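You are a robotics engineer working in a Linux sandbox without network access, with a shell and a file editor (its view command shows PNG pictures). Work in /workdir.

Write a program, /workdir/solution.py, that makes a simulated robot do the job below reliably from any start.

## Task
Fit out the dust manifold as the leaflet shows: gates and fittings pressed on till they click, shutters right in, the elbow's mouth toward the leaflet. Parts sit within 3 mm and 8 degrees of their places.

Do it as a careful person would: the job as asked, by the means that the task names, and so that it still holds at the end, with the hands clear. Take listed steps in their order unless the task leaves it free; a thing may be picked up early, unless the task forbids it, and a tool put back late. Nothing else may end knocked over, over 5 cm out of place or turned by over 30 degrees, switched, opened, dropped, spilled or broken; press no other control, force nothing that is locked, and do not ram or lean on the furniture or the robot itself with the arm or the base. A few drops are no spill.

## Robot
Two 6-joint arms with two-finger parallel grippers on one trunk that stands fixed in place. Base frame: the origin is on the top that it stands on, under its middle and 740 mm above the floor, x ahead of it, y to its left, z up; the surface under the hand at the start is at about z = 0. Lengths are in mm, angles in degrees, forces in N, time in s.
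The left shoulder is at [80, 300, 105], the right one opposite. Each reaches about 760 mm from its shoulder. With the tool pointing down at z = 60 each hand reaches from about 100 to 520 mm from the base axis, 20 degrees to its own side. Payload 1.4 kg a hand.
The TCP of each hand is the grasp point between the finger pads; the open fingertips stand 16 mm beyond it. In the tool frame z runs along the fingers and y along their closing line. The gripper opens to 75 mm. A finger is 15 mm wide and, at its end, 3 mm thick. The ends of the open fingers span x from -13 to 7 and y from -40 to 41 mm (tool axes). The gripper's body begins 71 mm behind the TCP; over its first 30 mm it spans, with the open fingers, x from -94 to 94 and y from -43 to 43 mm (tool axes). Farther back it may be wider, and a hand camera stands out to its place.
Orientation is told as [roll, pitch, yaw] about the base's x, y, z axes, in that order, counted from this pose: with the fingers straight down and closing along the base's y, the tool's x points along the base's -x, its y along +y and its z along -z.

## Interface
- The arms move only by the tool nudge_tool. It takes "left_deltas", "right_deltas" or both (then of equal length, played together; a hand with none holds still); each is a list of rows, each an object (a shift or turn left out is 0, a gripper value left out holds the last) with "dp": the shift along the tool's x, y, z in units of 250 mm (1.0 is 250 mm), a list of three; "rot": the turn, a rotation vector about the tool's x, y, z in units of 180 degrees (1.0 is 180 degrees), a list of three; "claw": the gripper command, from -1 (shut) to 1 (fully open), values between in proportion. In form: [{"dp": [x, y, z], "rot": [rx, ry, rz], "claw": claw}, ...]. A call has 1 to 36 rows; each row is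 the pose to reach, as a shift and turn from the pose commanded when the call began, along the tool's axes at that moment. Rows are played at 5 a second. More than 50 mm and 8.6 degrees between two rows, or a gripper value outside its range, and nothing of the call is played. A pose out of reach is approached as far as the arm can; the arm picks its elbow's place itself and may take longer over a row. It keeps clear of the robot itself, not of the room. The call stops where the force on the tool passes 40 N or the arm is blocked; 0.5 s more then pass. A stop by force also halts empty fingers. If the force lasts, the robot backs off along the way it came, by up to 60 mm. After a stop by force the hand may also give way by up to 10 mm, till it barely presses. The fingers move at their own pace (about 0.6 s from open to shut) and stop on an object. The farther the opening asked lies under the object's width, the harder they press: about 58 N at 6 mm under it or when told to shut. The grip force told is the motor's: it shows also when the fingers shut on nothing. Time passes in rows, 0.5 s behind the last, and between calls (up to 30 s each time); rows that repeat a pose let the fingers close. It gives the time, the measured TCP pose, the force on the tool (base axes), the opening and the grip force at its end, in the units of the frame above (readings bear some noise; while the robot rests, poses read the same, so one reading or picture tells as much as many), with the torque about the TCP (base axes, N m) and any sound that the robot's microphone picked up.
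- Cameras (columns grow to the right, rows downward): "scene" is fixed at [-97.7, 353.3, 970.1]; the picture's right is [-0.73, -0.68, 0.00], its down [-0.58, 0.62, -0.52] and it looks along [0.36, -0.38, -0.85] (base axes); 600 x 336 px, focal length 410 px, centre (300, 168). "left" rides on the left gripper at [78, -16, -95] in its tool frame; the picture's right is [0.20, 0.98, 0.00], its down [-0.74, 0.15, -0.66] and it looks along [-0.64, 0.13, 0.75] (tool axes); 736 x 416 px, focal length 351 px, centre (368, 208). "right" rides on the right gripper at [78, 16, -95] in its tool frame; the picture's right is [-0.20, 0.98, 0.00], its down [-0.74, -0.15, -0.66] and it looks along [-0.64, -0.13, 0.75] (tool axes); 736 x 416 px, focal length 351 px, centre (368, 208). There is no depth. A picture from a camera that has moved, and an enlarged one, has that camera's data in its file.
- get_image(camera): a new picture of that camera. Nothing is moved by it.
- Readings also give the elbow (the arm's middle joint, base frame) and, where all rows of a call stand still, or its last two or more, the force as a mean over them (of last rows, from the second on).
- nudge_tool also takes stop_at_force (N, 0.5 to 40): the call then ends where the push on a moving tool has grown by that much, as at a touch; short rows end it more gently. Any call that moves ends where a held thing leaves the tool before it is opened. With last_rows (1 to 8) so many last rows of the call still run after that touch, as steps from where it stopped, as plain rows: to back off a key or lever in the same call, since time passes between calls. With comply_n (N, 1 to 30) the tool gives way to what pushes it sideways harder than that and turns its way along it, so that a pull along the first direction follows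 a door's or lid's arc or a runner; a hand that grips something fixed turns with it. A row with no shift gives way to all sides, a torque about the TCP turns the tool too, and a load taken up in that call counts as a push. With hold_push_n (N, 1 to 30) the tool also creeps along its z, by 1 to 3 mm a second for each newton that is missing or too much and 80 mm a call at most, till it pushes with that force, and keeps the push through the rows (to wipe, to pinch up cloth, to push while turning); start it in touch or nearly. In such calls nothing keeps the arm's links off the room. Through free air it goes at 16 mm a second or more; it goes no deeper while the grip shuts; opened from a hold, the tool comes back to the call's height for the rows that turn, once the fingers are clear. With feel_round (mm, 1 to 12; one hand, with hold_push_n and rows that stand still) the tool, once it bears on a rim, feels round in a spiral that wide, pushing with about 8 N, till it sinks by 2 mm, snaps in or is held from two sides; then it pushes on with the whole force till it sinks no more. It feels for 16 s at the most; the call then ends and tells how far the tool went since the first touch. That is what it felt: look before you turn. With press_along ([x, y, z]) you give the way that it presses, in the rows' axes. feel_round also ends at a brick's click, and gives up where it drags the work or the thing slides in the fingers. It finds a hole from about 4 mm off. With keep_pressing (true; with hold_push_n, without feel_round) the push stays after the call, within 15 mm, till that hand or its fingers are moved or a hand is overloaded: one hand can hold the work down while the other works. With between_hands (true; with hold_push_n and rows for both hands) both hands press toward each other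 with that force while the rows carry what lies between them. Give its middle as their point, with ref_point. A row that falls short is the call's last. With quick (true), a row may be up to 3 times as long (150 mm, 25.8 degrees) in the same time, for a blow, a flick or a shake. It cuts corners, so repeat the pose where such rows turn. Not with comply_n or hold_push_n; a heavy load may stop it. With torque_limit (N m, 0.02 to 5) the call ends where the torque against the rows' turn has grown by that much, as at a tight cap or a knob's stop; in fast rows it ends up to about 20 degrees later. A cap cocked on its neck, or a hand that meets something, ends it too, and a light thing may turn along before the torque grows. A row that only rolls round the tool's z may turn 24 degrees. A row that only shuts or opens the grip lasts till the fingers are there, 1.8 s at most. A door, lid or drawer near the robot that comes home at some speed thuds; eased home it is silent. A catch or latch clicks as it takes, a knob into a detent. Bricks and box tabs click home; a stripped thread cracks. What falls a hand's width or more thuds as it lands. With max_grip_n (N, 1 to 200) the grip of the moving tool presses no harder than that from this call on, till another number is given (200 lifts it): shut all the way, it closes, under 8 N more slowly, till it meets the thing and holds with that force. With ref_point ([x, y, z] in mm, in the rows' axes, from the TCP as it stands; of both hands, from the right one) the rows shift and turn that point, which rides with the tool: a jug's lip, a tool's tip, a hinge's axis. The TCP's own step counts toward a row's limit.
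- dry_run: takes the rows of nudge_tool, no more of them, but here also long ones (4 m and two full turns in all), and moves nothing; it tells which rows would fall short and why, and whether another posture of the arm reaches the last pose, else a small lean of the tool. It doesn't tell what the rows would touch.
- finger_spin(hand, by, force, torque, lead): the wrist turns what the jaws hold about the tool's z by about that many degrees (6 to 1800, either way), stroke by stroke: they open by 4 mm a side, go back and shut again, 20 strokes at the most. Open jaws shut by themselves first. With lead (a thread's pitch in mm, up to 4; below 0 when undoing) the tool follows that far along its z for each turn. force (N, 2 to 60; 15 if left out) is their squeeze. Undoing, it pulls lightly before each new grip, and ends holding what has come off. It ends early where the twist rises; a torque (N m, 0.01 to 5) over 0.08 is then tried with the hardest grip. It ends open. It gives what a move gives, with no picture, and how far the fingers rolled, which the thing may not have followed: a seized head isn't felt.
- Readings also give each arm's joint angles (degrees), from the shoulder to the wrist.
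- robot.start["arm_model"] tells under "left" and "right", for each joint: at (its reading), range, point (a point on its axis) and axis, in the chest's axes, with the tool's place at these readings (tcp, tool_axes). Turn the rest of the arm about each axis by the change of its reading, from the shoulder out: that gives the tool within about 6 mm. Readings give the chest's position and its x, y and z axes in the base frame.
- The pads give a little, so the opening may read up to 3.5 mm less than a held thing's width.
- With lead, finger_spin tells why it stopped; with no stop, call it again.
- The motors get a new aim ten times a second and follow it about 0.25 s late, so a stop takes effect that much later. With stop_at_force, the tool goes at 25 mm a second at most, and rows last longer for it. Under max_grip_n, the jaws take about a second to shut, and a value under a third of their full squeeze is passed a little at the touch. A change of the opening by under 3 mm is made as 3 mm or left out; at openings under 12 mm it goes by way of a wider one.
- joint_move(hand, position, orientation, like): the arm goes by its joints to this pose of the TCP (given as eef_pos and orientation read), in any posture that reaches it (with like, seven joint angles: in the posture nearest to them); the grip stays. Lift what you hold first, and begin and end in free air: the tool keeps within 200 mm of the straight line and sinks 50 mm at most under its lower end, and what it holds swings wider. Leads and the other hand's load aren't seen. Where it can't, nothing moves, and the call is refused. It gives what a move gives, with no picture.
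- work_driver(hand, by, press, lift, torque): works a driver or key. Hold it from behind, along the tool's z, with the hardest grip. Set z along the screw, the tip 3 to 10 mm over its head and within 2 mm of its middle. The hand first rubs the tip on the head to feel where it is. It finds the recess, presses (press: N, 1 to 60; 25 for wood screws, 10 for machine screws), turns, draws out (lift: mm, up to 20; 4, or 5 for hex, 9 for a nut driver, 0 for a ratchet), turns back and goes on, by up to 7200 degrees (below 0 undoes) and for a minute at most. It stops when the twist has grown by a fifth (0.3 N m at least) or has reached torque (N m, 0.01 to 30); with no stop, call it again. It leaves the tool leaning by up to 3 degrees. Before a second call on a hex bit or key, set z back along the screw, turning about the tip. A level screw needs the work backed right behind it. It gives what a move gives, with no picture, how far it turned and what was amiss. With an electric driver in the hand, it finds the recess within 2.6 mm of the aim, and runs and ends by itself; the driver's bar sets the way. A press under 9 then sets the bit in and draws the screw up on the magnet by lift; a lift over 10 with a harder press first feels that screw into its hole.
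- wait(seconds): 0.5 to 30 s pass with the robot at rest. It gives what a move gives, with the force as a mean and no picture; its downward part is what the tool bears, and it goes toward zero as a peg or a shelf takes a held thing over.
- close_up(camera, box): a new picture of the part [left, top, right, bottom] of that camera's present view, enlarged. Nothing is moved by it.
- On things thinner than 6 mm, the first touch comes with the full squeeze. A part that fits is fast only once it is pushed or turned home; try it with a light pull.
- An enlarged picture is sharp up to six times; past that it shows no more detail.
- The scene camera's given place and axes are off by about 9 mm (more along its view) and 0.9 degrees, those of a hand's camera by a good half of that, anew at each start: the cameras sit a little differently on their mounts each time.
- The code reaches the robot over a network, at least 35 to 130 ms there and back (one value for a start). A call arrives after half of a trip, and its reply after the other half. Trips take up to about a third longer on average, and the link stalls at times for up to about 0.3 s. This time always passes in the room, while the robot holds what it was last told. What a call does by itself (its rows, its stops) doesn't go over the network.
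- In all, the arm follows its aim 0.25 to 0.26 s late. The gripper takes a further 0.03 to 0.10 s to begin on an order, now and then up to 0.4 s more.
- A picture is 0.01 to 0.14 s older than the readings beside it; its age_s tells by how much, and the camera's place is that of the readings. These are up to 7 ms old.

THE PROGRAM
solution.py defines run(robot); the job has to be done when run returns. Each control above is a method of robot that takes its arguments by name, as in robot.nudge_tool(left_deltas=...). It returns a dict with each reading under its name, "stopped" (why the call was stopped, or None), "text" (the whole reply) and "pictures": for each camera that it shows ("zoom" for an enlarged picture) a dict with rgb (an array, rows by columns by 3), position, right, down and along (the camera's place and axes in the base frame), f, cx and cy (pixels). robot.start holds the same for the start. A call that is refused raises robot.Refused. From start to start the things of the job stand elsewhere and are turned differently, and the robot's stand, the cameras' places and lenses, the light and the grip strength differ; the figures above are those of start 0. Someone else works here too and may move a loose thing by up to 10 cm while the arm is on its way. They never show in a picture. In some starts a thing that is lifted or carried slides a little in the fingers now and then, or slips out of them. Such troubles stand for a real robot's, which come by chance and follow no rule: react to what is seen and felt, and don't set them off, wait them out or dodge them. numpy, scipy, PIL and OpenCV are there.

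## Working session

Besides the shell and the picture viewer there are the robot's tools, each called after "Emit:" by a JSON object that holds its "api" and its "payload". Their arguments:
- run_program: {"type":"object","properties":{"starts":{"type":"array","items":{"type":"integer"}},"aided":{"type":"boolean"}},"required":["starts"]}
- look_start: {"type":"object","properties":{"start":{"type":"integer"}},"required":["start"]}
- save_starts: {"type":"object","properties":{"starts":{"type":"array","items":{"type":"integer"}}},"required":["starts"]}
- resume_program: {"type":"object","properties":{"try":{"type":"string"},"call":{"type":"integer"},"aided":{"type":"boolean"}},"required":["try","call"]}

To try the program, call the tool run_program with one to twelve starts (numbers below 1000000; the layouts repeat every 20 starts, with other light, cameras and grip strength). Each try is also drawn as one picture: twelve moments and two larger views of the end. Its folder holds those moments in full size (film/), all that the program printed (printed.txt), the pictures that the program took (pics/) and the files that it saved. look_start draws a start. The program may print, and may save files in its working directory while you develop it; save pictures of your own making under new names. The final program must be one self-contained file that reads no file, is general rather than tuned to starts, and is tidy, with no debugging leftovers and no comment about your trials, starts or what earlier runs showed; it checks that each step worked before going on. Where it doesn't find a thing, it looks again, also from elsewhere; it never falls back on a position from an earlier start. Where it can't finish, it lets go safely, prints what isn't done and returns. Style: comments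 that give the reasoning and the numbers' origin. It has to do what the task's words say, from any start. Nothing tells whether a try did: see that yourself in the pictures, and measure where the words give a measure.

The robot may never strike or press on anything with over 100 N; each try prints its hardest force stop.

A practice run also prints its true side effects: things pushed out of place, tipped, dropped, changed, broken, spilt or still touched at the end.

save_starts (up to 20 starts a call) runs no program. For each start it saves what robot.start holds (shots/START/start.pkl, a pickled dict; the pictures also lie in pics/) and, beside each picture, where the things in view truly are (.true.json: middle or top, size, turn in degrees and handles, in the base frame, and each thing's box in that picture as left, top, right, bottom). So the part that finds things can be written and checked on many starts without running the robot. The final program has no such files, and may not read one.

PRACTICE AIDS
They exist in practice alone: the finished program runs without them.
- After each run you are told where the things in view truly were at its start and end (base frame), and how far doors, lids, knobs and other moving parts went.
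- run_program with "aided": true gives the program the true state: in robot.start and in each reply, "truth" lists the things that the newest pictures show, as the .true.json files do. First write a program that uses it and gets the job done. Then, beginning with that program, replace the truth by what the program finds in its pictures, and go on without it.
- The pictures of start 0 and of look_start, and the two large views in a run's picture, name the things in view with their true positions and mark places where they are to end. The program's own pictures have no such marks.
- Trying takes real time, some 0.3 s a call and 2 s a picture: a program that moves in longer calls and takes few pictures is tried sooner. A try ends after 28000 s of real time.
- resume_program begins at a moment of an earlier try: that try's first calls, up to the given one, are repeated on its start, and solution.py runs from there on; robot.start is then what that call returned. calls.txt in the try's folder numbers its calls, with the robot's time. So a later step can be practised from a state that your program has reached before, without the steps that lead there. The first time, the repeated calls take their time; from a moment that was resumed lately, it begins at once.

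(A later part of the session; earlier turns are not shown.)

```bash
cd /workdir && cat s/35_things.py s/60_table.py
```

```text
# ---------------------------------------------------------------------------------------------
# The things of the job. Their sizes were measured in close-up pictures. Each part's frame has z
# up and x toward the leaflet when the part is fitted, and its origin at the part's foot.

PORTS = ('red', 'yellow', 'green', 'blue')      # from the robot's left to its right
PITCH, DECK, RING = 90.0, 56.5, 15.8            # between ports; the manifold's top; a port's collar
GATE_BODY, GATE_TOP, SLOT = (15.1, 31.9), 49.25, 23.3
CHAMFER = 1.2
UPRIGHT = np.eye(4)


def rim(inner, outer, z):
    return [(outer, z - CHAMFER), (outer - CHAMFER, z), (inner + CHAMFER, z), (inner, z - CHAMFER)]


def socket(depth):
    """The profile of a fitting's foot, from its inner roof round to its outer wall."""
    return [(0, depth), (20.4, depth), (20.4, CHAMFER), (20.4 + CHAMFER, 0), (24.5 - CHAMFER, 0), (24.5, CHAMFER)]


def port(colour):
    return shift(0, (1.5 - PORTS.index(colour)) * PITCH, DECK)


def collar_skin():
    return lathe([(24.7, 0)] + rim(19.7, 24.7, RING) + [(19.7, 1.8)])


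def manifold_mesh():
    mesh = Mesh(block(-42, 42, -185, 185, 10, DECK), block(-58.4, 58.4, -185, 185, 2, 10),
                *[moved(port(colour), collar_skin()) for colour in PORTS])
    mesh.middle = np.array([0, 0, DECK])
    return mesh


def gate_mesh():
    def ring(x, half_width, z0, z1):
        return [(x, -half_width, z0), (x, half_width, z0), (x, half_width, z1), (x, -half_width, z1)]
    throat = (23.4, SLOT - 2.4, SLOT + 2.4)
    body = loft([ring(-18, *throat), ring(-28.6, *throat), ring(-30, 24.6, SLOT - 3.75, SLOT + 3.75),
                 ring(-30, 28, *GATE_BODY), ring(30, 28, *GATE_BODY)], caps=True)
    upper = [(20.05, GATE_BODY[1])] + rim(16, 20.05, GATE_TOP) + [(16, GATE_BODY[1])]
    lower = [(16, GATE_BODY[0])] + [(r, -z) for r, z in rim(16, 20.05, 0)[::-1]] + [(20.05, GATE_BODY[0])]
    return Mesh(body, lathe(upper), lathe(lower))


ELBOW_BEND, ELBOW_AXIS, ELBOW_MOUTH = 30.6, 52.0, 44.1


def elbow_bend(degrees):
    return shift(ELBOW_BEND, 0, ELBOW_AXIS - ELBOW_BEND) @ ry(degrees) @ shift(-ELBOW_BEND, 0, 0)


def elbow_mesh():
    mouth = shift(ELBOW_MOUTH, 0, ELBOW_AXIS) @ ry(90)
    rings = [circle(22.5, 20, 32)] + [apply(elbow_bend(a), circle(22.5, 0, 32)) for a in np.linspace(0, 90, 11)]
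    rings += [apply(mouth, circle(r, z, 32)) for r, z in ((22.5, -0.8), (21.7, 0), (18.8, 0), (18, -0.8), (18, -7.5), (0, -7.5))]
    return Mesh(lathe(socket(18) + [(24.5, 18.8), (23.3, 20), (22.5, 20)]), loft(rings))


def grips(width, centre, turns, leans, frame=np.eye(4), tips=None, past=8, fits=False):
    """Tool poses in a part's frame: (pose, width of what is gripped, lean, fit to put the part in by).

    The fingers close along y turned by each of turns, and lean from straight down toward x. Their
    tips reach so far past the centre, which is raised, if tips is given, till they end at that height.
    """
    found = []
    for lean in leans:
        s, c = np.sin(np.radians(lean)), np.cos(np.radians(lean))
        z = centre[2] if tips is None else tips + past * c + max(8 * s, -3 * s)
        found += [(frame @ shift(centre[0], centre[1], z) @ rz(a) @ ry(-lean) @ DOWN @ shift(1, 0, past - 16), width, lean, fits)
                  for a in turns]
    return found


class Kind:
    """One kind of part: how it looks, what room it takes, how it can lie, and how it can be gripped.

    It is laid out in one of its rests, and a fall may leave it in one of its upsets too. Its
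    lookalikes are turns of it that only a close look tells apart.
    """

    def __init__(self, name, mesh, solids, rests, holds, upsets=(), lookalikes=(UPRIGHT,), is_round=False, rock=12):
        self.name, self.mesh, self.solids, self.is_round, self.lookalikes = name, mesh, solids, is_round, np.array(lookalikes)
        self.laid_out, self.upsets = [self.on_table(R) for R in rests], [self.on_table(R) for R in upsets]
        self.rests = []
        for turned, R in itertools.product(lookalikes, self.laid_out + self.upsets):
            if all((R @ turned)[2, :3] @ rest[2, :3] < 0.99 for rest in self.rests):
                self.rests.append(self.on_table(R @ turned))
        spaced = np.unique(np.floor(mesh.at / 9), axis=0, return_index=True)[1]
        self.balls = np.c_[mesh.at[spaced], np.zeros(len(spaced))]
        holds = [hold for hold in holds if self.can_reach(*hold[:2])]
        self.grip, self.width, self.lean, self.fits = (np.array(column) for column in zip(*holds))
        self.hands = np.array([[carried(grip, gripper_balls(side, opening_for(width))) for grip, width, _, _ in holds] for side in (1, -1)])
        self.scraping = (self.hands[0, ..., 2].min(1) < 1) & (self.grip[:, 2, 2] < -0.68)      # the fingertips are on the table
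        # A hand that has turned a part over would lie too flat to reach the table. So it lets go with the
        # part tipped on its rim by rock degrees, well short of its balance, and the part settles by itself.
        self.tipped = [np.array([self.tip(rest, (rest @ grip)[:3, 2], rock) for grip in self.grip]) for rest in self.rests]
        self.can_take = [self.over_table(rest, UPRIGHT) for rest in range(len(self.rests))]
        self.can_put = [self.over_table(rest, tipped) for rest, tipped in enumerate(self.tipped)]

    def on_table(self, R):
        """The part's pose when it is turned by R and put on the table with its middle over the origin."""
        x, y, _ = apply(R, self.mesh.middle)
        return shift(-x, -y, -apply(R, self.mesh.corners)[:, 2].min()) @ R

    def tip(self, rest, fingers, degrees):
        """The change of a part's pose that steepens fingers which lie flatter than 43 degrees."""
        if fingers[2] < -0.68:
            return UPRIGHT
        way = unit(fingers * (1, 1, 0))
        tipping, corners = np.r_[0, 0, 0, -way[1], way[0], 0] * degrees, apply(rest, self.mesh.corners)
        rim = corners[np.argmin(apply(twist(tipping, np.zeros(3)), corners)[:, 2])]
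        return inv(rest) @ shift(0, 0, -rim[2]) @ twist(tipping, rim) @ rest

    def over_table(self, rest, tipped):
        """For each arm and grip, whether the fingers close about level and the hand stays off the table."""
        heights = apply(self.rests[rest] @ tipped, self.hands[..., :3])[..., 2] - self.hands[..., 3] - 8 * (self.hands[..., 3] > 0)
        level = np.abs(self.grip[:, :3, 1] @ self.rests[rest][2, :3]) < 0.45
        return level & (heights.min(2) > np.where(self.scraping & (rest == 0), -3, 3))

    def rest_of(self, pose):
        return int(np.argmax([rest[2, :3] @ pose[2, :3] for rest in self.rests]))

    def can_reach(self, grip, width):
        """Whether the open fingers get to a grip, and can shut there, without meeting the part elsewhere."""
        way = grip @ shift(0, 0, -np.array([0, 10, 25, 45]))
        return (clearance(self.solids, carried(way, gripper_balls(1, opening_for(width)))).min() > 1
                and clearance(self.solids, carried(grip, gripper_balls(1, width))).min() > -1.5)


def opening_for(width):
    return min(75.0, width + 20)


ALL_ROUND, SQUARE = range(0, 360, 15), (0, 90, 180, 270)


def both_ways(*leans):
    return sorted({way * lean for lean in leans for way in (1, -1)})


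def either_way_up(height):
    return [UPRIGHT, shift(0, 0, height) @ rx(180) @ shift(0, 0, -height)]


def make_kinds():
    leans, over = (-40, -32, -22, -12, 0, 12, 22, 30, 37, 45), both_ways(*range(50, 180, 8))
    collar = grips(49, (0, 0, 0), ALL_ROUND, leans, tips=4.5, fits=True)
    body = (0, 0, np.mean(GATE_BODY))
    gate = Kind('gate', gate_mesh(), [box(-30, 30, -28, 28, *GATE_BODY), drum(20, 0, GATE_TOP)], [UPRIGHT],
                grips(56, (0, 0, 0), [0], leans, tips=12, fits=True)
                + grips(40, (0, 0, 0), ALL_ROUND, leans, tips=GATE_BODY[1] + 2.5)
                + grips(56, body, (0, 180), over + both_ways(10, 26, 42)) + grips(60, body, (90, 270), over + both_ways(10, 26, 42)),
                upsets=[ry(56.5), rx(62), ry(90), rx(90)], lookalikes=[rz(a) @ way for way in either_way_up(body[2]) for a in SQUARE])
    # A shutter on its back is stood on its tip till it leans over, and falls flat; its balance is at 86 degrees.
    shutter = Kind('shutter', Mesh(block(0, 76, -23, 23, 0, 4), block(0, 12, -12.8, 12.8, 4, 20)),
                   [box(0, 76, -23, 23, 0, 4), box(0, 12, -12.8, 12.8, 4, 20)], [UPRIGHT],
                   grips(25.6, (6, 0, 0), [0], leans, tips=9, fits=True) + grips(25.6, (6, 0, 0), [180], leans, tips=9)
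                   + grips(12, (6, 0, 0), (90, 270), leans, tips=8) + grips(46, (42, 0, 0), (0, 180), (-22, -10, 0, 10, 22), tips=-1)
                   + grips(46, (19, 0, 2), (0, 180), both_ways(*range(118, 180, 4)), past=5), upsets=[ry(166)], rock=72)
    cap = Kind('cap', Mesh(lathe(socket(18) + [(24.5, 22.8), (23.3, 24), (0, 24)])), [drum(24.5, 0, 24)], [UPRIGHT],
               collar + grips(49, (0, 0, 14), (0, 180), over, past=4) + grips(49, (0, 0, 9), (0, 180), over, past=4),
               upsets=[ry(90)], lookalikes=either_way_up(12), is_round=True, rock=18)
    ribs = [(r, z + rise) for z in np.arange(25.5, 50, 6) for r, rise in ((22, -1.6), (23.7, -0.8), (23.7, 0.8), (22, 1.6))]
    cuff_profile = [(18.2, 18)] + socket(18)[1:] + [(24.5, 18.8), (23.3, 20), (22, 20)] + ribs + rim(18.2, 22, 54) + [(18.2, 18)]
    cuff = Kind('cuff', Mesh(lathe(cuff_profile, 32)), [drum(24.5, 0, 20), drum(23.4, 0, 54)], [UPRIGHT],
                collar + grips(47, (0, 0, 42), range(0, 360, 30), leans)
                + grips(47, (0, 0, 36), (0, 180), over) + grips(49, (0, 0, 12), (0, 180), over),
                upsets=[ry(91)], lookalikes=either_way_up(27), is_round=True, rock=18)
    reducer_profile = socket(18) + [(24.5, 20), (14, 42.4), (14, 62), (11, 62), (11, 42), (0, 42)]
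    # Askew by the cone's 25 degrees, one pad lies flat on the cone and the other takes the foot's rim.
    askew = [hold for way in (25, -25) for roll in (-17, -9, 0, 9, 17) for hold in
             grips(53, (0, 0, 0), [0], (135, 142, 146, 150), frame=shift(0, 0, 13) @ rz(roll) @ rx(way), past=3)]
    reducer = Kind('reducer', Mesh(lathe(reducer_profile)), [drum(24.5, 0, 22), drum(22, 22, 29), drum(18.5, 29, 37), drum(14, 37, 62)],
                   [UPRIGHT, ry(104)],
                   collar + grips(28, (0, 0, 53), (0, 180), both_ways(58, 66, 74, 82, 92, 104, 120, 135, 150), past=6)
                   + grips(49, (0, 0, 11), (-20, 0, 20, 160, 180, 200), both_ways(56, 65, 77, 90, 104, 120, 135, 143, 150, 157), past=5)
                   + grips(62, (0, 31, 0), (0, 180), both_ways(0, 15, 30, 42, 50), frame=rz(-90) @ rx(90), past=4) + askew,
                   is_round=True, rock=22)
    leg = shift(0, 0, ELBOW_AXIS) @ ry(90)
    elbow_solids = [drum(24.5, 0, 20)] + placed(leg, [drum(22.5, 28, ELBOW_MOUTH)])
    for a in range(9, 90, 18):
        elbow_solids += placed(elbow_bend(a), [drum(22.5, -7, 7)])
    sideways = both_ways(52, 56, 60, 64, 68, 76, 88, 99, 110, 122, 133, 143)
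    elbow = Kind('elbow', elbow_mesh(), elbow_solids, [UPRIGHT, rx(-99) @ rz(-11), rx(99) @ rz(11)],
                 grips(49, (0, 0, 0), (-30, -15, 0, 15, 30, 180), leans, tips=4.5, fits=True)
                 + grips(66.2, (11, 0, 33), (90, 270), sideways) + grips(49, (0, 0, 9), (90, 270), sideways)
                 + grips(45, (0, 0, 36), (90, 270), sideways, frame=leg))
    return {kind.name: kind for kind in (gate, shutter, cap, cuff, reducer, elbow)}


# ---------------------------------------------------------------------------------------------
# What stands on the table, and ways for the arms past it.

HOME = np.array([25.0, -15, 85, 75, 0, 0])      # high and drawn in, the hand over the table's near corner
TRUNK = [drum(60, 0, 80), box(-260, 30, -35, 35, 0, 800), box(-260, 30, -60, 60, 150, 800)]
MANIFOLD = [box(-42, 42, -185, 185, 0, DECK), box(-58.4, 58.4, -185, 185, 0, 10), box(-26, 26, -230, -185, 0, DECK)]
LEAFLET = [box(-3, 150, -214, 214, -80, 310)]
ANY_LEAFLET = placed(shift(72, 0, 0) @ ry(30), [box(0, 130, -285, 285, -60, 335)])      # until it is found
# Round the manifold's part of the bench: the wall, and other people's work to the right and to the left.
SURROUNDINGS = [box(300, 400, -1200, 1200, 0, 900), box(-240, 110, -1200, -495, 0, 22), box(-330, 300, -1200, -665, 0, 300),
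                box(-330, 300, 630, 1200, 0, 30), box(-330, 300, 820, 1200, 0, 300)]
UNSEEN = [box(430, 900, -520, 400, 0, 290), box(0, 900, -700, 700, 0, 70)]         # until the manifold is found
CRUISE, BERTH = 65.0, 18.0                      # least height and clearance on the way from place to place


class Part:
    """A part of the job. Loose, it has a pose, or None while that isn't known; fitted, it has a seat on the manifold."""

    def __init__(self, kind, colour, ports):
        self.kind, self.colour, self.ports = kind, colour, ports        # the ports that it may go to
        self.move = self.seat = self.pose = self.last_place = None      # the move is the one that fitted it
        self.failed = []                                                # grips that didn't come off
        self.upset = False                                              # whether it may have fallen over
        self.forget()

    @property
    def fitted(self):
        return self.seat is not None

    @property
    def port(self):
        return self.move.port if self.fitted else None

    def forget(self):
        if self.pose is not None:
            self.last_place, self.upset = apply(self.pose, self.kind.mesh.middle), True
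        self.pose, self.merit = None, 0.0           # the merit tells how well the pictures bear out the pose
        self.doubt_facing()

    def doubt_facing(self):
        """Of parts as they were laid out only a gate needs a close look, for its slot."""
        self.facing_known = len(self.kind.lookalikes) == 1 or not (self.upset or self.kind.name == 'gate')

    def __str__(self):
        return f'{self.colour} {self.kind.name}'


class Table:
    def __init__(self, arms, calibration, parts):
        self.arms, self.calibration, self.parts = arms, calibration, parts
        self.leaflet, self.random = ANY_LEAFLET, np.random.default_rng(0)

    @property
    def manifold(self):
        return self.calibration.manifold

    def other(self, arm):
        return self.arms[arm is self.arms[0]]

    def pose_of(self, part):
        return self.manifold @ part.seat if part.fitted else part.pose

    def at_port(self, colour):
        return [part for part in self.parts if part.port == colour]

    def loose(self):
        return [part for part in self.parts if not part.fitted and all(arm.part is not part for arm in self.arms)]

    def standing(self, without=()):
        there = [part for part in self.parts if part.fitted] + [part for part in self.loose() if part.pose is not None]
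        return [part for part in there if part not in without]

    def fixtures(self):
        if not self.calibration.sightings:
            return TRUNK + UNSEEN
        collars = [solid for colour in PORTS for solid in placed(port(colour), [drum(24.7, 0, RING)])]
        return TRUNK + placed(self.manifold, MANIFOLD + collars + self.leaflet + SURROUNDINGS)

    def part_solids(self, without=()):
        return [solid for part in self.standing(without) for solid in placed(self.pose_of(part), part.kind.solids)]

    def solids(self, arm, without=(), parked=False):
        """All that this arm could meet; parked tells that the other arm will have gone home by then."""
        other = self.other(arm)
        near, far = arm_solids(other.side, home(other) if parked else other.q)
        return self.fixtures() + near + far + self.part_solids(without)

    def gaps(self, arm, qs, hand, solids, floor=0.0):
        """At each of these joint angles, how far the arm and the balls on its hand stay from everything."""
        qs = np.atleast_2d(qs)
        riding = carried(tool_pose(arm.side, qs), hand)
        balls = np.concatenate([riding, arm_balls(arm.side, qs)], axis=1)
        own = [clearance(arm_solids(arm.side, q)[0], r).min() for q, r in zip(qs, riding)]
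        balls[..., 3] += max(0, 24 - 8 * self.calibration.count(arm))       # uncalibrated, it may be centimetres off
        return np.min([clearance(solids, balls).min(1), (balls[..., 2] - balls[..., 3]).min(1) - floor, own], axis=0)

    def route(self, arm, goal, berth):
        """Joint angles to pass on the way to goal: up, across and down again. None if there is no way."""
        hand, solids, start = hand_balls(arm), self.solids(arm), arm.q

        def clear(a, b, least=berth, floor=CRUISE - BERTH):
            return self.gaps(arm, spaced(arm.side, a, b, 14), hand, solids, floor).min() >= least

        def ways_up(q):
            # Turning the shoulder alone lifts the hand nearly straight, and never runs the wrist into its stop.
            least = min(self.gaps(arm, q, hand, solids)[0], 8) - 1.5
            radius = max(norm(tool_pose(arm.side, q)[:2, 3] - (60, 300 * arm.side)), 200)
            ups = [q - (0, np.degrees(rise / radius), 0, 0, 0, 0) for rise in (0, 35, 70, 110, 170)]
            others = [q + self.random.normal((0, -6, -10, 0, 0, 0), (6, 8, 10, 12, 8, 8)) for _ in range(30)]
            usable = (up for up in ups + others if arm.margin(up) > -2 and clear(up, up) and clear(q, up, least, 0))
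            return list(itertools.islice(usable, 4))

        if norm(between(arm.tool, tool_pose(arm.side, goal))[:3]) < 60 and np.abs(goal - start).max() < 25:
            if clear(start, goal, min(self.gaps(arm, [start, goal], hand, solids).min(), 8) - 1.5, 0):
                return [goal]
        leaving, arriving = ways_up(start), ways_up(goal)
        pairs = sorted(((i + j, i, j) for i in range(len(leaving)) for j in range(len(arriving))))
        for _, i, j in pairs:
            if clear(leaving[i], arriving[j]):
                return [leaving[i], arriving[j], goal]
        for _ in range(40 if pairs else 0):
            a, b = leaving[self.random.integers(len(leaving))], arriving[self.random.integers(len(arriving))]
            via = (a + b) / 2 + self.random.normal((0, -15, -5, 0, 0, 0), (15, 15, 20, 20, 20, 20))
            if arm.margin(via) > 3 and clear(a, via) and clear(via, b):
                return [a, via, b, goal]
        return None

    def go(self, arm, goal):
        """Move there if there is a way; the narrower, the slower. The arm halts at bends, for its lag would cut them."""
        for berth in (BERTH, BERTH / 2):
            route = self.route(arm, goal, berth)
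            for q in route or []:
                if norm((q - arm.q) * LEVER) > 4:
                    arm.follow([q], 30 * berth / BERTH, learn=False)
            if route:
                return True
        return False

    def lookouts(self, arm, targets, distances, steepest=90, flattest=45, count=2500):
        """Joint angles, drawn at random, that turn the camera to one of the targets from a safe place."""
        def draw(low, high):
            return self.random.uniform(low, high, count)
        at = targets[self.random.integers(len(targets), size=count)]
        # The gripper fills the picture's lower middle, so the target is put 12 degrees over the centre.
        camera = (shift(*at.T) @ rz(draw(-180, 180)) @ ry(90 - draw(flattest, steepest)) @ rx(180) @ rz(draw(-180, 180))
                  @ shift(0, 0, -draw(*distances)) @ rx(-12))
        tools = camera @ inv(arm.mount)
        qs = joint_angles(arm.side, tools)
        inside = (np.abs(tools[:, 1, 3]) < 580) & (tools[:, 0, 3] > 90) & (tools[:, 2, 3] > CRUISE + 25)
        # The robot halts an arm that nears the other's shoulder, or is nearly stretched or folded.
        apart = norm(tools[:, :2, 3] - (60, -300 * arm.side)) > 260
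        return qs[inside & apart & (arm.margin(qs) > 4) & (np.abs(qs[:, 4]) < 60) & (np.abs(qs[:, 2] - 88) < 50)]

    def in_sight(self, arm, qs, points, reach=0.0, solids=None):
        """Which points the camera would show from each of qs, with reach mm of the table round them."""
        cameras = tool_pose(arm.side, qs) @ arm.mount
        lens, seen = arm.lens_now(), True
        for step in [(0, 0, 0)] + [(reach, 0, 0), (-reach, 0, 0), (0, reach, 0), (0, -reach, 0)] * (reach > 0):
            c = apply(inv(cameras), points + step)
            seen = seen & (c[..., 2] > 60) & lens.shows(lens.pixels(c))
        if solids is not None:
            for row, q, camera in zip(seen, qs, cameras):
                row[row] = ~screened(solids + arm_solids(arm.side, q)[0], camera[:3, 3], points[row])
        return seen


def home(arm):
    return HOME * (arm.side, 1, 1, 1, 1, 1)


def hand_balls(arm):
    balls = gripper_balls(arm.side, arm.opening)
    return balls if arm.part is None else np.r_[balls, carried(arm.grip, arm.part.kind.balls)]
```

```bash
cd /workdir && cat s/80_plan.py s/90_run.py d/dev.py d/full.py
```

```text
# ---------------------------------------------------------------------------------------------
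# Planning the grips. Few parts lie so that one arm can take them straight to their place: most are
# first put down nearer, turned or stood up, and gripped anew, by either arm.

BACK, HOVER = 55.0, 32.0        # mm from which the fingers come at a part, and a part comes at its place
SHUTTER_IN = shift(-49.5, 0, SLOT - 2)          # a shutter's seat in its gate, as the leaflet's top view has it
SHUTTER_WAY = 56.5                              # from its tip at the slot's mouth to its seat


class Move:
    """One grip: the arm takes the part with it to the target, which is a port's seat or a pose on the table."""

    def __init__(self, part, arm, choice, target, release, port_colour, cost):
        self.part, self.arm, self.choice, self.target, self.port, self.cost = part, arm, choice, target, port_colour, cost
        self.grip, self.width = part.kind.grip[choice % len(part.kind.grip)], part.kind.width[choice % len(part.kind.grip)]
        self.release = release          # the part's pose when the fingers open


class Planner(Scout):
    def gate_at(self, colour):
        return next(part for part in self.parts if part.kind.name == 'gate' and part.colour == colour)

    def seat_for(self, part, colour):
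        """Where a part belongs at this port, in the manifold's frame."""
        gate = port(colour) @ shift(0, 0, RING - GATE_BODY[0])
        if part.kind.name == 'gate':
            return gate
        return self.gate_at(colour).seat @ SHUTTER_IN if part.kind.name == 'shutter' else gate @ shift(0, 0, GATE_BODY[1])

    def goals(self, part):
        taken = [other.port for other in self.parts if other.kind is part.kind]
        turns = range(-90, 91, 15) if part.kind.is_round else [0]
        return [(colour, self.manifold @ self.seat_for(part, colour) @ rz(a)) for colour in part.ports if colour not in taken
                for a in turns]

    def free_places(self, part, count=450):
        """Places on the open table in front of the manifold, drawn at random and turned at random."""
        x, y, yaw = self.random.uniform((-330, -400, -180), (-115, 480, 180), (6 * count, 3)).T
        places = self.manifold @ shift(x, y, 0) @ rz(yaw)
        room = clearance(self.fixed_ground() + self.part_solids([part]), np.c_[places[:, :3, 3] + (0, 0, 15), np.full(len(x), 45)])
        return places[(room > 22) & (places[:, 0, 3] > 150)][:count]

    def strain(self, arm, tools):
        """A cost for each tool pose: small in an easy posture, growing near the joints' stops, infinite beyond."""
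        q = joint_angles(arm.side, tools)
        margin = arm.margin(q)
        twisted = np.maximum(np.abs(q[..., 4]) - 35, 0) / 30 + np.maximum(np.abs(q[..., 5]) - 85, 0) / 40
        stretched = np.maximum(52 - q[..., 2], 0) / 14
        return np.where(margin > 3, 2.5 / np.maximum(margin - 1, 2) + twisted ** 2 + stretched ** 2, np.inf)

    def grip_costs(self, poses, grips, allowed, leaving):
        """For each pose, arm and grip, the cost of the worst posture at the grip and at the ends of its straight ways."""
        costs = np.full((len(poses), 2, len(grips)), np.inf)
        for k, (arm, allowed) in enumerate(zip(self.arms, np.broadcast_to(allowed, (2, len(grips))))):
            tools = poses[:, None] @ grips[allowed]
            cost = self.strain(arm, tools)
            i, j = np.nonzero(np.isfinite(cost))
            for end in (tools[i, j] @ shift(0, 0, -BACK), shift(*leaving) @ tools[i, j]):
                cost[i, j] = np.maximum(cost[i, j], self.strain(arm, end))
            costs[:, k, allowed] = cost + 1
        return costs.reshape(len(poses), 2 * len(grips))

    def room_for(self, arm, tool, width, leaving, without):
        """The least clearance while the open hand comes at a grip, and while it takes the part away."""
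        tools = np.r_[tool @ shift(0, 0, -np.array([0, 12, 30, BACK])), shift(*np.outer(leaving, (0.5, 1))) @ tool]
        qs, hand, other = joint_angles(arm.side, tools), gripper_balls(arm.side, opening_for(width)), self.other(arm)
        # The robot keeps clear of itself by its readings, and gives the other arm's shoulder 10 mm more.
        as_read = carried(tool_pose(arm.side, qs - arm.offset), hand)
        allowed = clearance(arm_solids(other.side, home(other) - other.offset)[0][-1:], as_read).min() - 10
        return min(allowed, self.gaps(arm, qs, hand, self.solids(arm, without, parked=True), floor=-60).min())

    def parking_place(self, arm):
        """A free place where the arm can put its load down again as it lay, however it has slid in the fingers."""
        part, grip = arm.part, inv(arm.grip)
        places = self.free_places(part) @ part.kind.rests[part.kind.rest_of(part.pose)]
        costs = self.grip_costs(places, grip[None], True, HOVER * UP)[:, self.arms.index(arm)]
        costs += norm(places[:, :3, 3] - arm.tool[:3, 3]) / 300
        for i in np.argsort(costs)[:30]:
            if np.isfinite(costs[i]) and self.room_for(arm, places[i] @ grip, arm.opening, HOVER * UP, [part]) > 8:
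                return places[i]
        raise Setback(f'no place is found to put the {part} down')

    def plan(self, part):
        """The first move of the cheapest series of up to five grips that takes a part to its place, or None."""
        kind, goals, rest = part.kind, self.goals(part), part.kind.rest_of(part.pose)
        count, up = len(kind.grip), HOVER * UP
        out = -(SHUTTER_WAY + 15) * self.manifold[:3, 0] if kind.name == 'shutter' else up
        # The nodes are where it lies, places to put it down as it lies or more nearly upright, and its seats.
        righter = [i for i, R in enumerate(kind.rests) if R[2, 2] > kind.rests[rest][2, 2] + 0.1]
        groups = [(part.pose[None], kind.grip, kind.can_take[rest], up),
                  (self.free_places(part) @ kind.rests[rest], kind.grip, kind.can_take[rest], up)]
        groups += [(self.free_places(part, 60 if i else 450) @ kind.rests[i], kind.tipped[i] @ kind.grip, kind.can_put[i], up) for i in righter]
        groups += [(np.array([pose for _, pose in goals]), kind.grip, kind.fits, out)]
        poses, costs = np.concatenate([g[0] for g in groups]), np.concatenate([self.grip_costs(*g) for g in groups])
        group = np.repeat(np.arange(len(groups)), [len(g[0]) for g in groups])
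        is_seat = group == len(groups) - 1
        # A grip that leaves the part tipped is not there once it has settled, and none takes it from a seat.
        gone = np.array([np.abs(g[1] - kind.grip).max((1, 2)) > 1e-6 for g in groups])[group] | is_seat[:, None]
        no_taking = np.tile(np.where(gone, np.inf, 3 * kind.scraping), 2)
        # With a lean of 24 degrees the camera sees the joint best; with more, a hard press swings the part in the pads.
        swinging = np.maximum(kind.lean - 26, 0) / 9 * (kind.name != 'shutter')
        costs[is_seat] += np.tile(((kind.lean - 24) / 20) ** 2 + swinging ** 2, 2)
        for failed in part.failed:
            costs[0, failed] += 3
        checked = set()
        for _ in range(600):
            # onward[n][node, grip]: the cost from putting the part there with that grip, with n more grips to come.
            taking, onward = costs + no_taking, [np.where(is_seat[:, None], costs, np.inf)]
            for _ in range(4):
                further = (taking + onward[-1].min(0)).min(1, keepdims=True)
                further[0] = np.inf
                onward.append(costs + further)
            totals = [(taking[0] + each.min(0)).min() for each in onward]
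            if not np.isfinite(min(totals)):
                return None
            node, series = 0, []
            for each in onward[int(np.argmin(totals))::-1]:
                grip = int(np.argmin(taking[node] + each.min(0)))
                series += [(node, grip), (int(np.argmin(each[:, grip])), grip)]
                node = series[-1][0]
            colour = goals[node - len(poses)][0]
            # Clearance is slow to reckon, so it is added only to the grips that come up as the best.
            fresh = [step for step in series if step not in checked]
            if not fresh:
                node, grip = series[1]
                release = poses[node] @ groups[group[node]][1][grip % count] @ inv(kind.grip[grip % count])
                return Move(part, self.arms[grip // count], grip, poses[node], release, colour if is_seat[node] else None, min(totals))
            for node, grip in fresh:
                checked.add((node, grip))
                _, grips, _, leaving = groups[group[node]]
                without = [part] + self.at_port(colour) * int(is_seat[node])
                room = self.room_for(self.arms[grip // count], poses[node] @ grips[grip % count], kind.width[grip % count], leaving, without)
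                costs[node, grip] += np.inf if room < 2.5 else max(0, (5 if is_seat[node] else 12) - room) / 5
                if room < 2.5:
                    break
        return None


def make_stages(kinds):
    """The leaflet's steps, in their order: the gates, the shutters, and the fittings on the gates."""
    fittings = ('elbow', 'black'), ('reducer', 'grey'), ('cuff', 'orange'), ('cap', 'white')
    return [[Part(kinds['gate'], colour, [colour]) for colour in PORTS],
            [Part(kinds['shutter'], 'steel', PORTS) for _ in PORTS],
            [Part(kinds[name], colour, [where]) for (name, colour), where in zip(fittings, PORTS)]]


# ---------------------------------------------------------------------------------------------
# The job.

MOST_STEPS, MOST_SETBACKS = 90, 20      # it takes some 35 steps; the rest is room for setbacks
RIGHT_IN = 1.5                          # mm that a shutter may seem short: half of what the task allows


def advance(worker, todo):
    """Take one step toward fitting these parts: find what is missing, then look for a gate's slot or make the cheapest move."""
    missing = [part for part in worker.loose() if part.pose is None]
    if missing:
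        worker.search(missing)
        for part in missing:
            part.upset |= part.pose is None
    known = [part for part in todo if part.pose is not None]
    for part in known:
        if not part.facing_known:
            return worker.inspect(part)
    move = min(filter(None, map(worker.plan, known)), key=lambda move: move.cost, default=None)
    if move is None:
        for part in known:
            part.forget()
        raise Setback('no way is found to take the ' + ' or the '.join(map(str, todo)))
    try:
        worker.carry_out(move)
    except Setback:
        move.part.failed.append(move.choice)
        raise


def work(worker, stages, unchecked):
    """Do the stages in their order. unchecked lists the shutters to look at before the last stage, and again after it."""
    setbacks = 0
    for _ in range(MOST_STEPS):
        try:
            for arm in worker.arms:
                worker.recover(arm)
                worker.heed_pop(arm)
            checkpoint(worker, 'step')
            gates, shutters, fittings = ([part for part in stage if not part.fitted] for stage in stages)
            if worker.leaflet is ANY_LEAFLET:
                worker.calibrate()
            elif gates or shutters or (fittings and len(unchecked) <= len(PORTS)):
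                advance(worker, gates or shutters or fittings)
            elif unchecked:
                shutter = next(part for part in stages[1] if part.port == unchecked[0])
                short = worker.review(shutter)
                if short > RIGHT_IN:
                    worker.push_home(shutter, short)
                else:
                    unchecked.pop(0)
            else:
                return
        except Setback as setback:
            print(f'Setback: {setback}.')
            dbg(f'[{worker.arms[0].robot.n}] SETBACK', setback)
            setbacks += 1
            if setbacks > MOST_SETBACKS:
                raise Hopeless('there were too many setbacks')


def stand_down(worker):
    """Put down whatever is held, and take both hands clear of the work."""
    for arm in worker.arms:
        for _ in range(3):
            try:
                worker.recover(arm)
                worker.go_home(arm)
                break
            except Setback as setback:
                print(f'Setback: {setback}.')


def run(robot):
    arms, stages = [Arm(robot, name) for name in ('left', 'right')], make_stages(make_kinds())
    worker, unchecked = Worker(arms, sum(stages, [])), list(PORTS * 2)
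    try:
        for arm in arms:
            arm.wake(home(arm))
        work(worker, stages, unchecked)
    except (Hopeless, Setback) as trouble:
        print(f'Giving up: {trouble}.')
    stand_down(worker)
    loose = [str(part) for part in worker.parts if not part.fitted]
    undone = [f'{loose.count(name)} {name} not fitted' for name in dict.fromkeys(loose)]
    undone += [f'the shutter at the {colour} port was not seen to be right in' for colour in PORTS if colour in unchecked]
    print('Not done: ' + '; '.join(undone) + '.' if undone else 'The manifold is fitted out.')
import pickle as _pickle, time as _time
np.set_printoptions(precision=2, suppress=True, linewidth=170)
class Rec:
    def __init__(s, robot):
        s._r = robot; s.start = robot.start; s.Refused = robot.Refused; s.n = 0; s.truth = robot.start.get('truth'); s.t = 0
        s.f = open('log.pkl', 'wb'); s.put('start', {}, robot.start)
    def put(s, name, kw, r):
        r = dict(r); r.pop('text', None) if name != 'dry_run' and not r.get('stopped') else None
        if 'pictures' in r:
            r['pictures'] = {c: dict(p, rgb=cv2.imencode('.png', p['rgb'])[1].tobytes()) for c, p in r['pictures'].items()}
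        _pickle.dump((s.n, name, kw, r), s.f); s.f.flush()
    def note(s, tag, **kw):
        _pickle.dump((s.n, 'note:' + tag, kw, {}), s.f); s.f.flush()
    def __getattr__(s, name):
        fn = getattr(s._r, name)
        def call(**kw):
            s.n += 1
            r = fn(**kw); s.put(name, kw, r)
            s.truth = r.get('truth', s.truth); s.t = r.get('time_s', s.t)
            for k, v in r.items():
                if ('heard' in k and v != 'snap'): print(f'  [{s.n}] {k}: {v}')
            return r
        return call
_dbg = open('debug.txt', 'w')
def dbg(*a): print(*a, file=_dbg, flush=True)
def euler(T): return np.r_[T[:3, 3], Rotation.from_matrix(T[:3, :3]).as_euler('xyz', degrees=True)]
_look = Arm.look
def _look2(self, at=None, reach=0):
    v = _look(self, at, reach); v.n = self.robot.n
    self.robot.note('look', arm=self.name, camera=v.pose, tool=self.tool, opening=self.opening, bare=self.bare, offset=self.offset, grip=self.grip, part=str(self.part))
    return v
Arm.look = _look2
_add = Calibration.add
def _add2(self, arm, fit):
    before = between(fit.pose, self.manifold, (0, 0, DECK)) if self.sightings else 0
    _add(self, arm, fit)
    P = arm.tool @ arm.mount @ inv(fit.view.pose) @ fit.pose
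    dbg(f'[{arm.robot.n}] sight {arm.name} {fit.score:.2f} q', np.round(arm.q), 'miss', before, '->', between(P, self.manifold, (0, 0, DECK)))
    arm.robot.note('calib', values=self.values.copy(), mounts=self.mounts, manifold=self.manifold)
Calibration.add = _add2
_play = Arm.play
def _play2(self, aims, opening=None):
    q0 = self.bare
    try: _play(self, aims, opening)
    finally:
        self.robot.note('play', arm=self.name, aim=np.array(aims[-1]), lag=self.lag, bare=self.bare, q0=q0, rows=len(aims), force=self.force)
        if np.abs(self.lag).max() > 3 and self.part is None: dbg(f'  [{self.robot.n}] big lag', self.lag, 'at', self.aim)
Arm.play = _play2
def state_of(S):
    return dict(n=S.arms[0].robot.n, values=S.calibration.values.copy(), mounts=S.calibration.mounts, sightings=list(S.calibration.sightings), leaflet=S.leaflet,
                arms=[{k: _pickle.loads(_pickle.dumps(v)) for k, v in vars(a).items() if k not in ('robot', 'part', 'lens')} | dict(held=a.part and S.parts.index(a.part), f=a.lens.f) for a in S.arms],
                parts=[{k: v for k, v in vars(p).items() if k not in ('kind', 'move')} | dict(move=p.move and dict(vars(p.move), part=None, arm=S.arms.index(p.move.arm))) for p in S.parts], random=S.random.bit_generator.state)
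def checkpoint(S, tag):
    dbg(f'[{S.arms[0].robot.n}] checkpoint', tag)
    S.arms[0].robot.note('checkpoint', label=tag, state=state_of(S))
def show(view, tag, items):
    _robot.note('show', view=view.n, label=tag, poses=[(getattr(m, 'name', None), P) for m, P in items], camera=view.pose)
def named(W):
    for p in W.parts: p.kind.mesh.name = p.kind.name
    W.collar.name, W.mesh.name = 'collar', 'manifold'
def resumed(robot, blob):
    import base64, zlib
    st = _pickle.loads(zlib.decompress(base64.b64decode(blob))); robot.n = st['n']; arms = []
    stages = make_stages(make_kinds()); parts = sum(stages, [])
    for s in st['arms']:
        a = Arm.__new__(Arm); a.heard_pop_at = None; vars(a).update(s); a.robot = robot; a.part = None if s['held'] is None else parts[s['held']]
        a.lens = View(dict(f=s['f'], cx=368, cy=208, rgb=np.zeros((416, 736, 3), np.uint8)), np.eye(4)); arms.append(a)
    W = Worker(arms, parts)
    for p, s in zip(parts, st['parts']):
        vars(p).update(s)
        if 'upset' not in s: p.upset = p.last_place is not None
        if p.move: m = Move.__new__(Move); vars(m).update(p.move, part=p, arm=arms[p.move['arm']]); p.move = m
    W.calibration.values, W.calibration.mounts, W.calibration.sightings, W.leaflet = st['values'], st['mounts'], st['sightings'], st['leaflet']
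    W.random.bit_generator.state = st['random']
    vars(W).update(st.get('extra', {}))
    return W, stages
_run = run
def run(robot):
    global _robot, MOST_STEPS
    _robot = robot = Rec(robot); t0 = _time.time()
    if 'BLOB' in globals():
        W, stages = resumed(robot, BLOB); named(W); MOST_STEPS = MOVES
        work(W, stages, list(PORTS * 2)); stand_down(W)
        print('done', [str(p) for p in W.parts if not p.fitted])
    else:
        _run(robot)
    print(robot.n, robot.t, round(_time.time() - t0), round(_time.process_time()))
_winit = Worker.__init__
def _winit2(self, *a): _winit(self, *a); named(self)
Worker.__init__ = _winit2
_cal = Worker.calibrate
def _cal2(self): _cal(self); _robot.note('search')
Worker.calibrate = _cal2
```

```bash
cd /workdir && cat s/85_work.py
```

```text
# ---------------------------------------------------------------------------------------------
# Taking parts, putting them down, and fitting them.

PUSHES = (12, 19, 25, 31, 36, 41)               # N; a push fit takes up to 25, and the joints' friction some 10 more
SLIDES = (1.5, 3, 4.5)                          # N; a shutter runs lightly, and a harder push levers its gate off
# Between the pads a part can slide along the tool's x and z and turn about its y; little else.
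GRIP_DOUBT = (2.5, 1, 2.5, 1.5, 3, 1.5)
GRIP_SHIFTS = lattice(range(-10, 11), 0, range(-5, 15))
GRIP_TURNS = shift(0, 0, 8) @ ry(np.arange(-42, 43, 2)) @ shift(0, 0, -8)
SEAT_DOUBT, SEAT_SHIFTS = (3, 3, 3, 0.3, 0.3, 1), lattice(*[np.arange(-9, 9.1, 1.2)] * 3)


class Worker(Planner):
    def __init__(self, arms, parts):
        super().__init__(arms, parts)
        self.collar = Mesh(collar_skin())

    def reach(self, arm, tool):
        q = joint_angles(arm.side, tool)
        if arm.margin(q) < 0 or self.gaps(arm, q, hand_balls(arm), self.solids(arm))[0] < -1 or not self.go(arm, q):
            raise Setback(f'the {arm.name} arm finds no way')

    def refind(self, arm, part, doubt):
        """Fit a loose part anew from close by. The arm may be a centimetre off there, and the part may have been moved."""
        view, mesh, guesses = arm.look(), part.kind.mesh, [part.pose]
        for _, colour, fit in self.sight_parts(arm, view):
            step = between(part.pose, fit.pose, mesh.middle)[:3]
            if colour == part.colour and norm(step) < 25:
                turned = lookalike(part.kind, fit.pose, part.pose, 25, 30) is None
                guesses.append(fit.pose if turned else shift(*step) @ part.pose)
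        fits = [best_fit(view, mesh, guess, (doubt, doubt, doubt, 1.5, 1.5, doubt), (doubt / 2,) + FINE) for guess in guesses]
        fits.append(close_fit(view, mesh, part.pose, (3, 3, 3, 1.5, 1.5, 3), (), lattice(*[np.linspace(-2, 2, 21) * doubt] * 3)))
        fit = max(fits, key=lambda f: f.support)
        dbg(f'[{view.n}] refind {part}', between(part.pose, fit.pose, part.kind.mesh.middle), f'{fit.outline:.2f} {fit.score:.2f} {fit.count}', [round(f.support) for f in fits])
        show(view, 'refind', [(part.kind.mesh, fit.pose)])
        if fit.quality < POOR or not is_alike(part.kind, fit.pose, part.pose, 40, 30):
            part.forget()
            self.notice(arm, view)
            raise Setback(f'the {part} is not where it was')
        part.pose = fit.pose

    def grasp(self, move):
        arm, part = move.arm, move.part
        self.go_home(self.other(arm))
        arm.set_opening(opening_for(move.width))
        self.reach(arm, part.pose @ move.grip @ shift(0, 0, -BACK))
        self.refind(arm, part, 8)
        arm.way_out = -BACK * arm.tool[:3, 2]
        arm.glide(part.pose @ move.grip @ shift(0, 0, -14), pace=5)
        self.refind(arm, part, 3)
        tool = part.pose @ move.grip
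        arm.settle(tool, -12 * tool[:3, 2], 1.6, tries=3)
        arm.part, arm.grip, arm.way_out = part, inv(arm.tool) @ part.pose, HOVER * UP
        arm.set_opening(0)
        dbg('  width', arm.opening, move.width, 'grip off', between(arm.grip, inv(move.grip), part.kind.mesh.middle))
        if not -5 < arm.opening - move.width < 3:
            self.let_go(arm, max(move.width, arm.opening))
            part.forget()
            raise Setback(f'the fingers missed the {part}')
        arm.grip = shift(0, -apply(arm.grip, apply(move.grip, (0, 0, 8)))[1], 0) @ arm.grip

    def lift(self, arm):
        arm.glide(shift(0, 0, HOVER) @ arm.tool, learn=False)
        arm.way_out = None
        self.measure_grip(arm)

    def measure_grip(self, arm, view=None, others=()):
        """Find the held part's pose in the hand, for it may have slid. The fit is made in the tool's frame."""
        mesh, tool = arm.part.kind.mesh, arm.tool
        if arm.opening < EMPTY:
            raise Setback(f'the {arm.part} has slipped out of the fingers')
        view = copy.copy(view or arm.look(apply(tool @ arm.grip, mesh.middle), 60))
        view.pose = arm.mount
        fit = close_fit(view, mesh, arm.grip, GRIP_DOUBT, [(m, inv(tool) @ pose) for m, pose in others], GRIP_SHIFTS, GRIP_TURNS)
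        dbg(f'[{view.n}] in hand', between(arm.grip, fit.pose, mesh.middle), f'{fit.outline:.2f} {fit.score:.2f} {fit.count} {fit.support:.0f}', arm.opening)
        show(view, 'hand', [(mesh, tool @ fit.pose)] + list(others))
        if fit.quality < POOR:
            raise Setback(f'the {arm.part} cannot be made out in the hand')
        arm.grip = fit.pose

    def let_go(self, arm, width):
        arm.relax()
        arm.set_opening(opening_for(width))
        arm.part, arm.way_out = None, -BACK * arm.tool[:3, 2]
        self.withdraw(arm)

    def withdraw(self, arm):
        """Take the way out; where that leaves the arm's reach or meets something, go part of it and rise."""
        hand, solids = gripper_balls(arm.side, arm.opening), self.solids(arm, self.parts)
        least = min(self.gaps(arm, arm.q, hand, solids)[0], 3) - 1
        for share, rise in ((1, 0), (0.7, 0), (0.7, 20), (0.4, 0), (0.4, 30), (0, 40), (0, 20)):
            steps = np.outer((0.25, 0.5, 0.75, 1), share * arm.way_out + rise * UP)
            qs = joint_angles(arm.side, shift(*steps.T) @ arm.tool)
            if arm.margin(qs).min() > -1 and self.gaps(arm, qs, hand, solids).min() > least:
                arm.follow(list(qs), pace=15, learn=False)
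                break
        arm.way_out = None

    def put_down(self, arm, release, target):
        """Lower the held part by feel till the table takes it, for the table's height is known only to a centimetre."""
        part = arm.part
        self.reach(arm, shift(0, 0, HOVER) @ release @ inv(arm.grip))
        tool, arm.way_out = release @ inv(arm.grip), HOVER * UP
        arm.glide(shift(0, 0, 14) @ tool, pace=5)
        for height in (4, -3, -9, -15, -21):
            arm.glide(shift(0, 0, height) @ tool, pace=3, learn=False)
            if arm.tool[2, 3] - tool[2, 3] > height + 4.5:
                break
        dbg('  put down', height, between(tool, arm.tool), 'lag', arm.lag, arm.force)
        part.pose = shift(*(arm.tool - tool)[:3, 3]) @ target
        self.let_go(arm, arm.opening)
        self.refind(arm, part, 8)

    def set_aside(self, move):
        arm = move.arm
        self.reach(arm, shift(0, 0, HOVER) @ move.release @ inv(arm.grip))
        self.measure_grip(arm)
        if self.strain(arm, move.release @ inv(arm.grip)) > self.strain(arm, move.release @ move.grip) + 3:
            raise Setback(f'the {move.part} has slid too far in the fingers')
        turned_over = move.part.pose[2, :3] @ move.target[2, :3] < 0.9
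        self.put_down(arm, move.release, move.target)
        if turned_over:
            move.part.doubt_facing()

    def sight_joint(self, move, seat, spot):
        """Measure the held part and its seat in one picture of a spot in the seat's frame. Gives the seat's pose."""
        arm, part, gate = move.arm, move.part, self.gate_at(move.port)
        mesh, host = (self.collar, port(move.port)) if part is gate else (gate.kind.mesh, gate.seat)
        inside = inv(self.manifold @ host) @ move.target
        view, host = arm.look(apply(seat, spot), 60), seat @ inv(inside)
        self.measure_grip(arm, view, [(mesh, host)])
        fit = close_fit(view, mesh, host, SEAT_DOUBT, [(part.kind.mesh, arm.tool @ arm.grip)], SEAT_SHIFTS)
        dbg(f'[{view.n}] host', between(host, fit.pose), f'{fit.outline:.2f} {fit.score:.2f} {fit.count}')
        show(view, 'joint', [(mesh, fit.pose), (part.kind.mesh, arm.tool @ arm.grip)])
        if fit.quality < POOR or norm(between(fit.pose @ inside, move.target)[:3]) > 16:
            raise Setback(f'the seat of the {part} cannot be made out')
        dbg('   part from seat', euler(inv(fit.pose @ inside) @ arm.tool @ arm.grip))
        return fit.pose @ inside

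    def lead_in(self, move, out, depth, tip, enough, beyond, force):
        """Start the held part into its seat, by enough mm at least. Gives the seat's pose.

        In the part's frame, it comes from the side out, and its tip has to go in by depth. It is
        sent beyond mm past the mouth; if it sticks there, it is swayed under that light force.
        """
        arm, seat, spot = move.arm, move.target, np.add(tip, (depth + 8) * out)

        def tool(short):
            return seat @ shift(*(short * out)) @ inv(arm.grip)

        def off():
            return between(np.eye(4), inv(seat) @ arm.tool @ arm.grip, tip)

        def entered():
            dbg('  entered', off(), 'F', arm.force, 'lag', arm.lag)
            return off()[:3] @ out < depth - enough and norm(np.cross(off()[:3], out)) < 3.2

        self.reach(arm, tool(depth + 20))
        seat = self.sight_joint(move, seat, spot)
        # Pads that are over 7 mm beside the line of the push cock the part.
        beside = norm(np.cross(between(move.grip, inv(arm.grip), (0, 0, 8))[:3], out))
        if beside > 7 or self.room_for(arm, tool(0), move.width, (depth + 15) * seat[:3, :3] @ out, self.at_port(move.port)) < 0:
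            raise Setback(f'the {move.part} has slid too far in the fingers')
        arm.glide(tool(depth + 10), pace=3)
        for _ in range(7):
            back = 12 * seat[:3, :3] @ out
            arm.settle(tool(depth + 4.5), back, 0.9, apply(arm.grip, tip))
            seat = self.sight_joint(move, seat, spot)
            if norm(np.cross(off()[:3], out)) < 1.6 and norm(off()[3:]) < 3.5:
                arm.way_out = (depth + 12) * unit(back)
                arm.run_up(tool(depth), back, beyond)
                if not entered():
                    arm.press(tool(depth - 6), -force * unit(back), sway=1.5)
                if entered():
                    return seat
        raise Setback(f'the {move.part} does not go into its seat')

    def press_on(self, move):
        arm, part = move.arm, move.part
        depth = GATE_BODY[0] if part.kind.name == 'gate' else GATE_TOP - GATE_BODY[1]
        seat = self.lead_in(move, UP, depth, (0, 0, 0), enough=5, beyond=14, force=5)
        for force in PUSHES:
            arm.press(seat @ inv(arm.grip), -force * UP)
            dbg('  pressed', force, euler(inv(seat) @ arm.tool @ arm.grip), 'F', arm.force, 'lag', arm.lag, arm.sounds)
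            if 'snap' in arm.sounds:
                return
            if force > PUSHES[0] and (inv(seat) @ arm.tool @ arm.grip)[2, 3] > 8:
                break
        arm.relax()
        if 'snap' not in arm.sounds:
            raise Setback(f'the {part} did not click')

    def press_again(self, arm):
        """Press on a part that has sprung loose in its seat. It may be the one under it that has, so all pushes are made."""
        tool = arm.tool
        for force in PUSHES[:-1]:
            arm.press(shift(0, 0, -4) @ tool, -force * UP)
            dbg('  pressed again', force, between(tool, arm.tool), 'F', arm.force, arm.sounds)

    def slide(self, arm, tool, way):
        """Push a shutter along its way till the tool is at this pose. Tells by how many mm it stays short.

        The command never runs far ahead, so that the push stays light; where the tip catches, it is swayed free.
        """
        stalls = 0
        for _ in range(14):
            stage = max(0, between(arm.tool, tool)[:3] @ way - (5 if stalls else 16))
            arm.press(shift(*(-stage * way)) @ tool, SLIDES[max(stalls - 1, 0)] * way, sway=1.2 * bool(stalls))
            short = between(arm.tool, tool)[:3] @ way
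            dbg('  pushed', round(stage), stalls, between(tool, arm.tool), 'F', arm.force, 'lag', arm.lag, arm.sounds)
            stalls = stalls + 1 if short - stage > 4 else 0
            if short < 4 or stalls > len(SLIDES):
                break
        return short

    def slide_in(self, move):
        """Once it is half in, a shutter stays when it is let go, and can be pushed the rest of its way."""
        seat = self.lead_in(move, np.array([-1.0, 0, 0]), SHUTTER_WAY, (76, 0, 2), enough=8, beyond=9, force=2.5)
        if self.slide(move.arm, seat @ inv(move.arm.grip), seat[:3, 0]) > 35:
            raise Setback('a shutter jams')

    def carry_out(self, move):
        arm, part = move.arm, move.part
        dbg(f'== {move.part} {move.arm.name} lean {move.part.kind.lean[move.choice % len(move.part.kind.grip)]} width {move.width} to', move.port, euler(move.target), 'from', euler(part.pose))
        self.grasp(move)
        arm.sounds = ''
        if move.port and is_alike(part.kind, part.pose, move.target, 14, 10):
            self.press_again(arm)
        else:
            self.lift(arm)
            if move.port is None:
                return self.set_aside(move)
            self.slide_in(move) if part.kind.name == 'shutter' else self.press_on(move)
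        part.move, part.seat = move, self.seat_for(part, move.port)
        self.let_go(arm, move.width)

    def heed_pop(self, arm):
        """A pop tells that something has come off at the port next to the hand. The topmost part there counts as loose again."""
        if arm.heard_pop_at is not None:
            colour = min(PORTS, key=lambda colour: norm((self.manifold @ port(colour))[:3, 3] - arm.heard_pop_at))
            arm.heard_pop_at = None
            for part in [part for part in self.at_port(colour) if part.kind.name != 'shutter'][-1:]:
                print(f'The {part} has come off.')
                part.pose, part.seat = self.pose_of(part), None

    def review(self, shutter):
        """Look down on a shutter in its gate. Tells by how many mm it is short of right in."""
        gate, seat = self.gate_at(shutter.port), self.pose_of(shutter)
        handle, there = apply(seat, (12, 0, 12)), self.at_port(shutter.port)
        eye = handle + (-90, 0, 190)
        arm = self.visit(handle, [gate, shutter], lambda eyes: 1 - norm(eyes - eye) / 400, (170, 330), 85, 45)
        if arm is None:
            raise Setback('no way is found to look at the shutters')
        view = arm.look(handle + (10, 0, 0), 62)
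        others = [(part.kind.mesh, self.pose_of(part)) for part in there if part is not gate]
        host = close_fit(view, gate.kind.mesh, self.pose_of(gate), SEAT_DOUBT, others, SEAT_SHIFTS)
        seat, others = host.pose @ SHUTTER_IN, [(gate.kind.mesh, host.pose)]
        fit = close_fit(view, shutter.kind.mesh, seat, (3, 0.5, 0.3, 0.3, 0.3, 0.7), others, np.outer(np.arange(-45, 1), seat[:3, 0]))
        dbg(f'[{view.n}] review', shutter.port, between(self.pose_of(gate), host.pose), f'{host.quality:.2f}', euler(inv(seat) @ fit.pose), f'{fit.quality:.2f}')
        show(view, 'review', [(gate.kind.mesh, host.pose), (shutter.kind.mesh, fit.pose)])
        if min(host.quality, fit.quality) < POOR:
            raise Setback(f'the shutter in the {gate} cannot be made out')
        return -(inv(seat) @ fit.pose)[0, 3]

    def push_home(self, shutter, short):
        """Push a shutter in with the shut fingers, held as for gripping it but behind its handle."""
        arm, seat = shutter.move.arm, self.pose_of(shutter)
        behind, touching = (seat @ shift(-back, 0, 0) @ shutter.move.grip for back in (short + 28, 14))
        self.go_home(self.other(arm))
        arm.set_opening(SHUT)
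        self.reach(arm, shift(0, 0, 25) @ behind)
        arm.way_out = -25 * seat[:3, 0] + 15 * UP
        arm.glide(behind, pace=5)
        self.slide(arm, touching, seat[:3, 0])
        arm.press(touching, SLIDES[1] * seat[:3, 0])
        arm.relax()
        self.withdraw(arm)

    def recover(self, arm):
        """Get an arm free, empty and under exact command, wherever a setback left it."""
        if arm.aim is not None and arm.way_out is not None:
            arm.relax()
            self.withdraw(arm)
        for attempt in range(6):
            if arm.aim is None:
                # Toward home lies away from the joints' stops, the trunk and the other arm.
                homeward = unit(jacobian(arm.side, arm.q, arm.tool[:3, 3])[:3] @ (home(arm) - arm.q))
                astray = 20 * UP + (15 + 5 * attempt) * homeward + self.random.normal(0, 3 * attempt, 3)
                arm.shove(astray if arm.way_out is None else arm.way_out)
                arm.way_out = None
            if not arm.adrift or arm.anchor(arm.q) or arm.aim is not None:
                break
        else:
            raise Setback(f'the {arm.name} arm is stuck')
        part = arm.part
        if part is not None and arm.opening < EMPTY:
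            part.pose, arm.part = arm.tool @ arm.grip, None
            part.forget()
        elif part is not None:
            place = self.parking_place(arm)
            self.put_down(arm, place, place)
```

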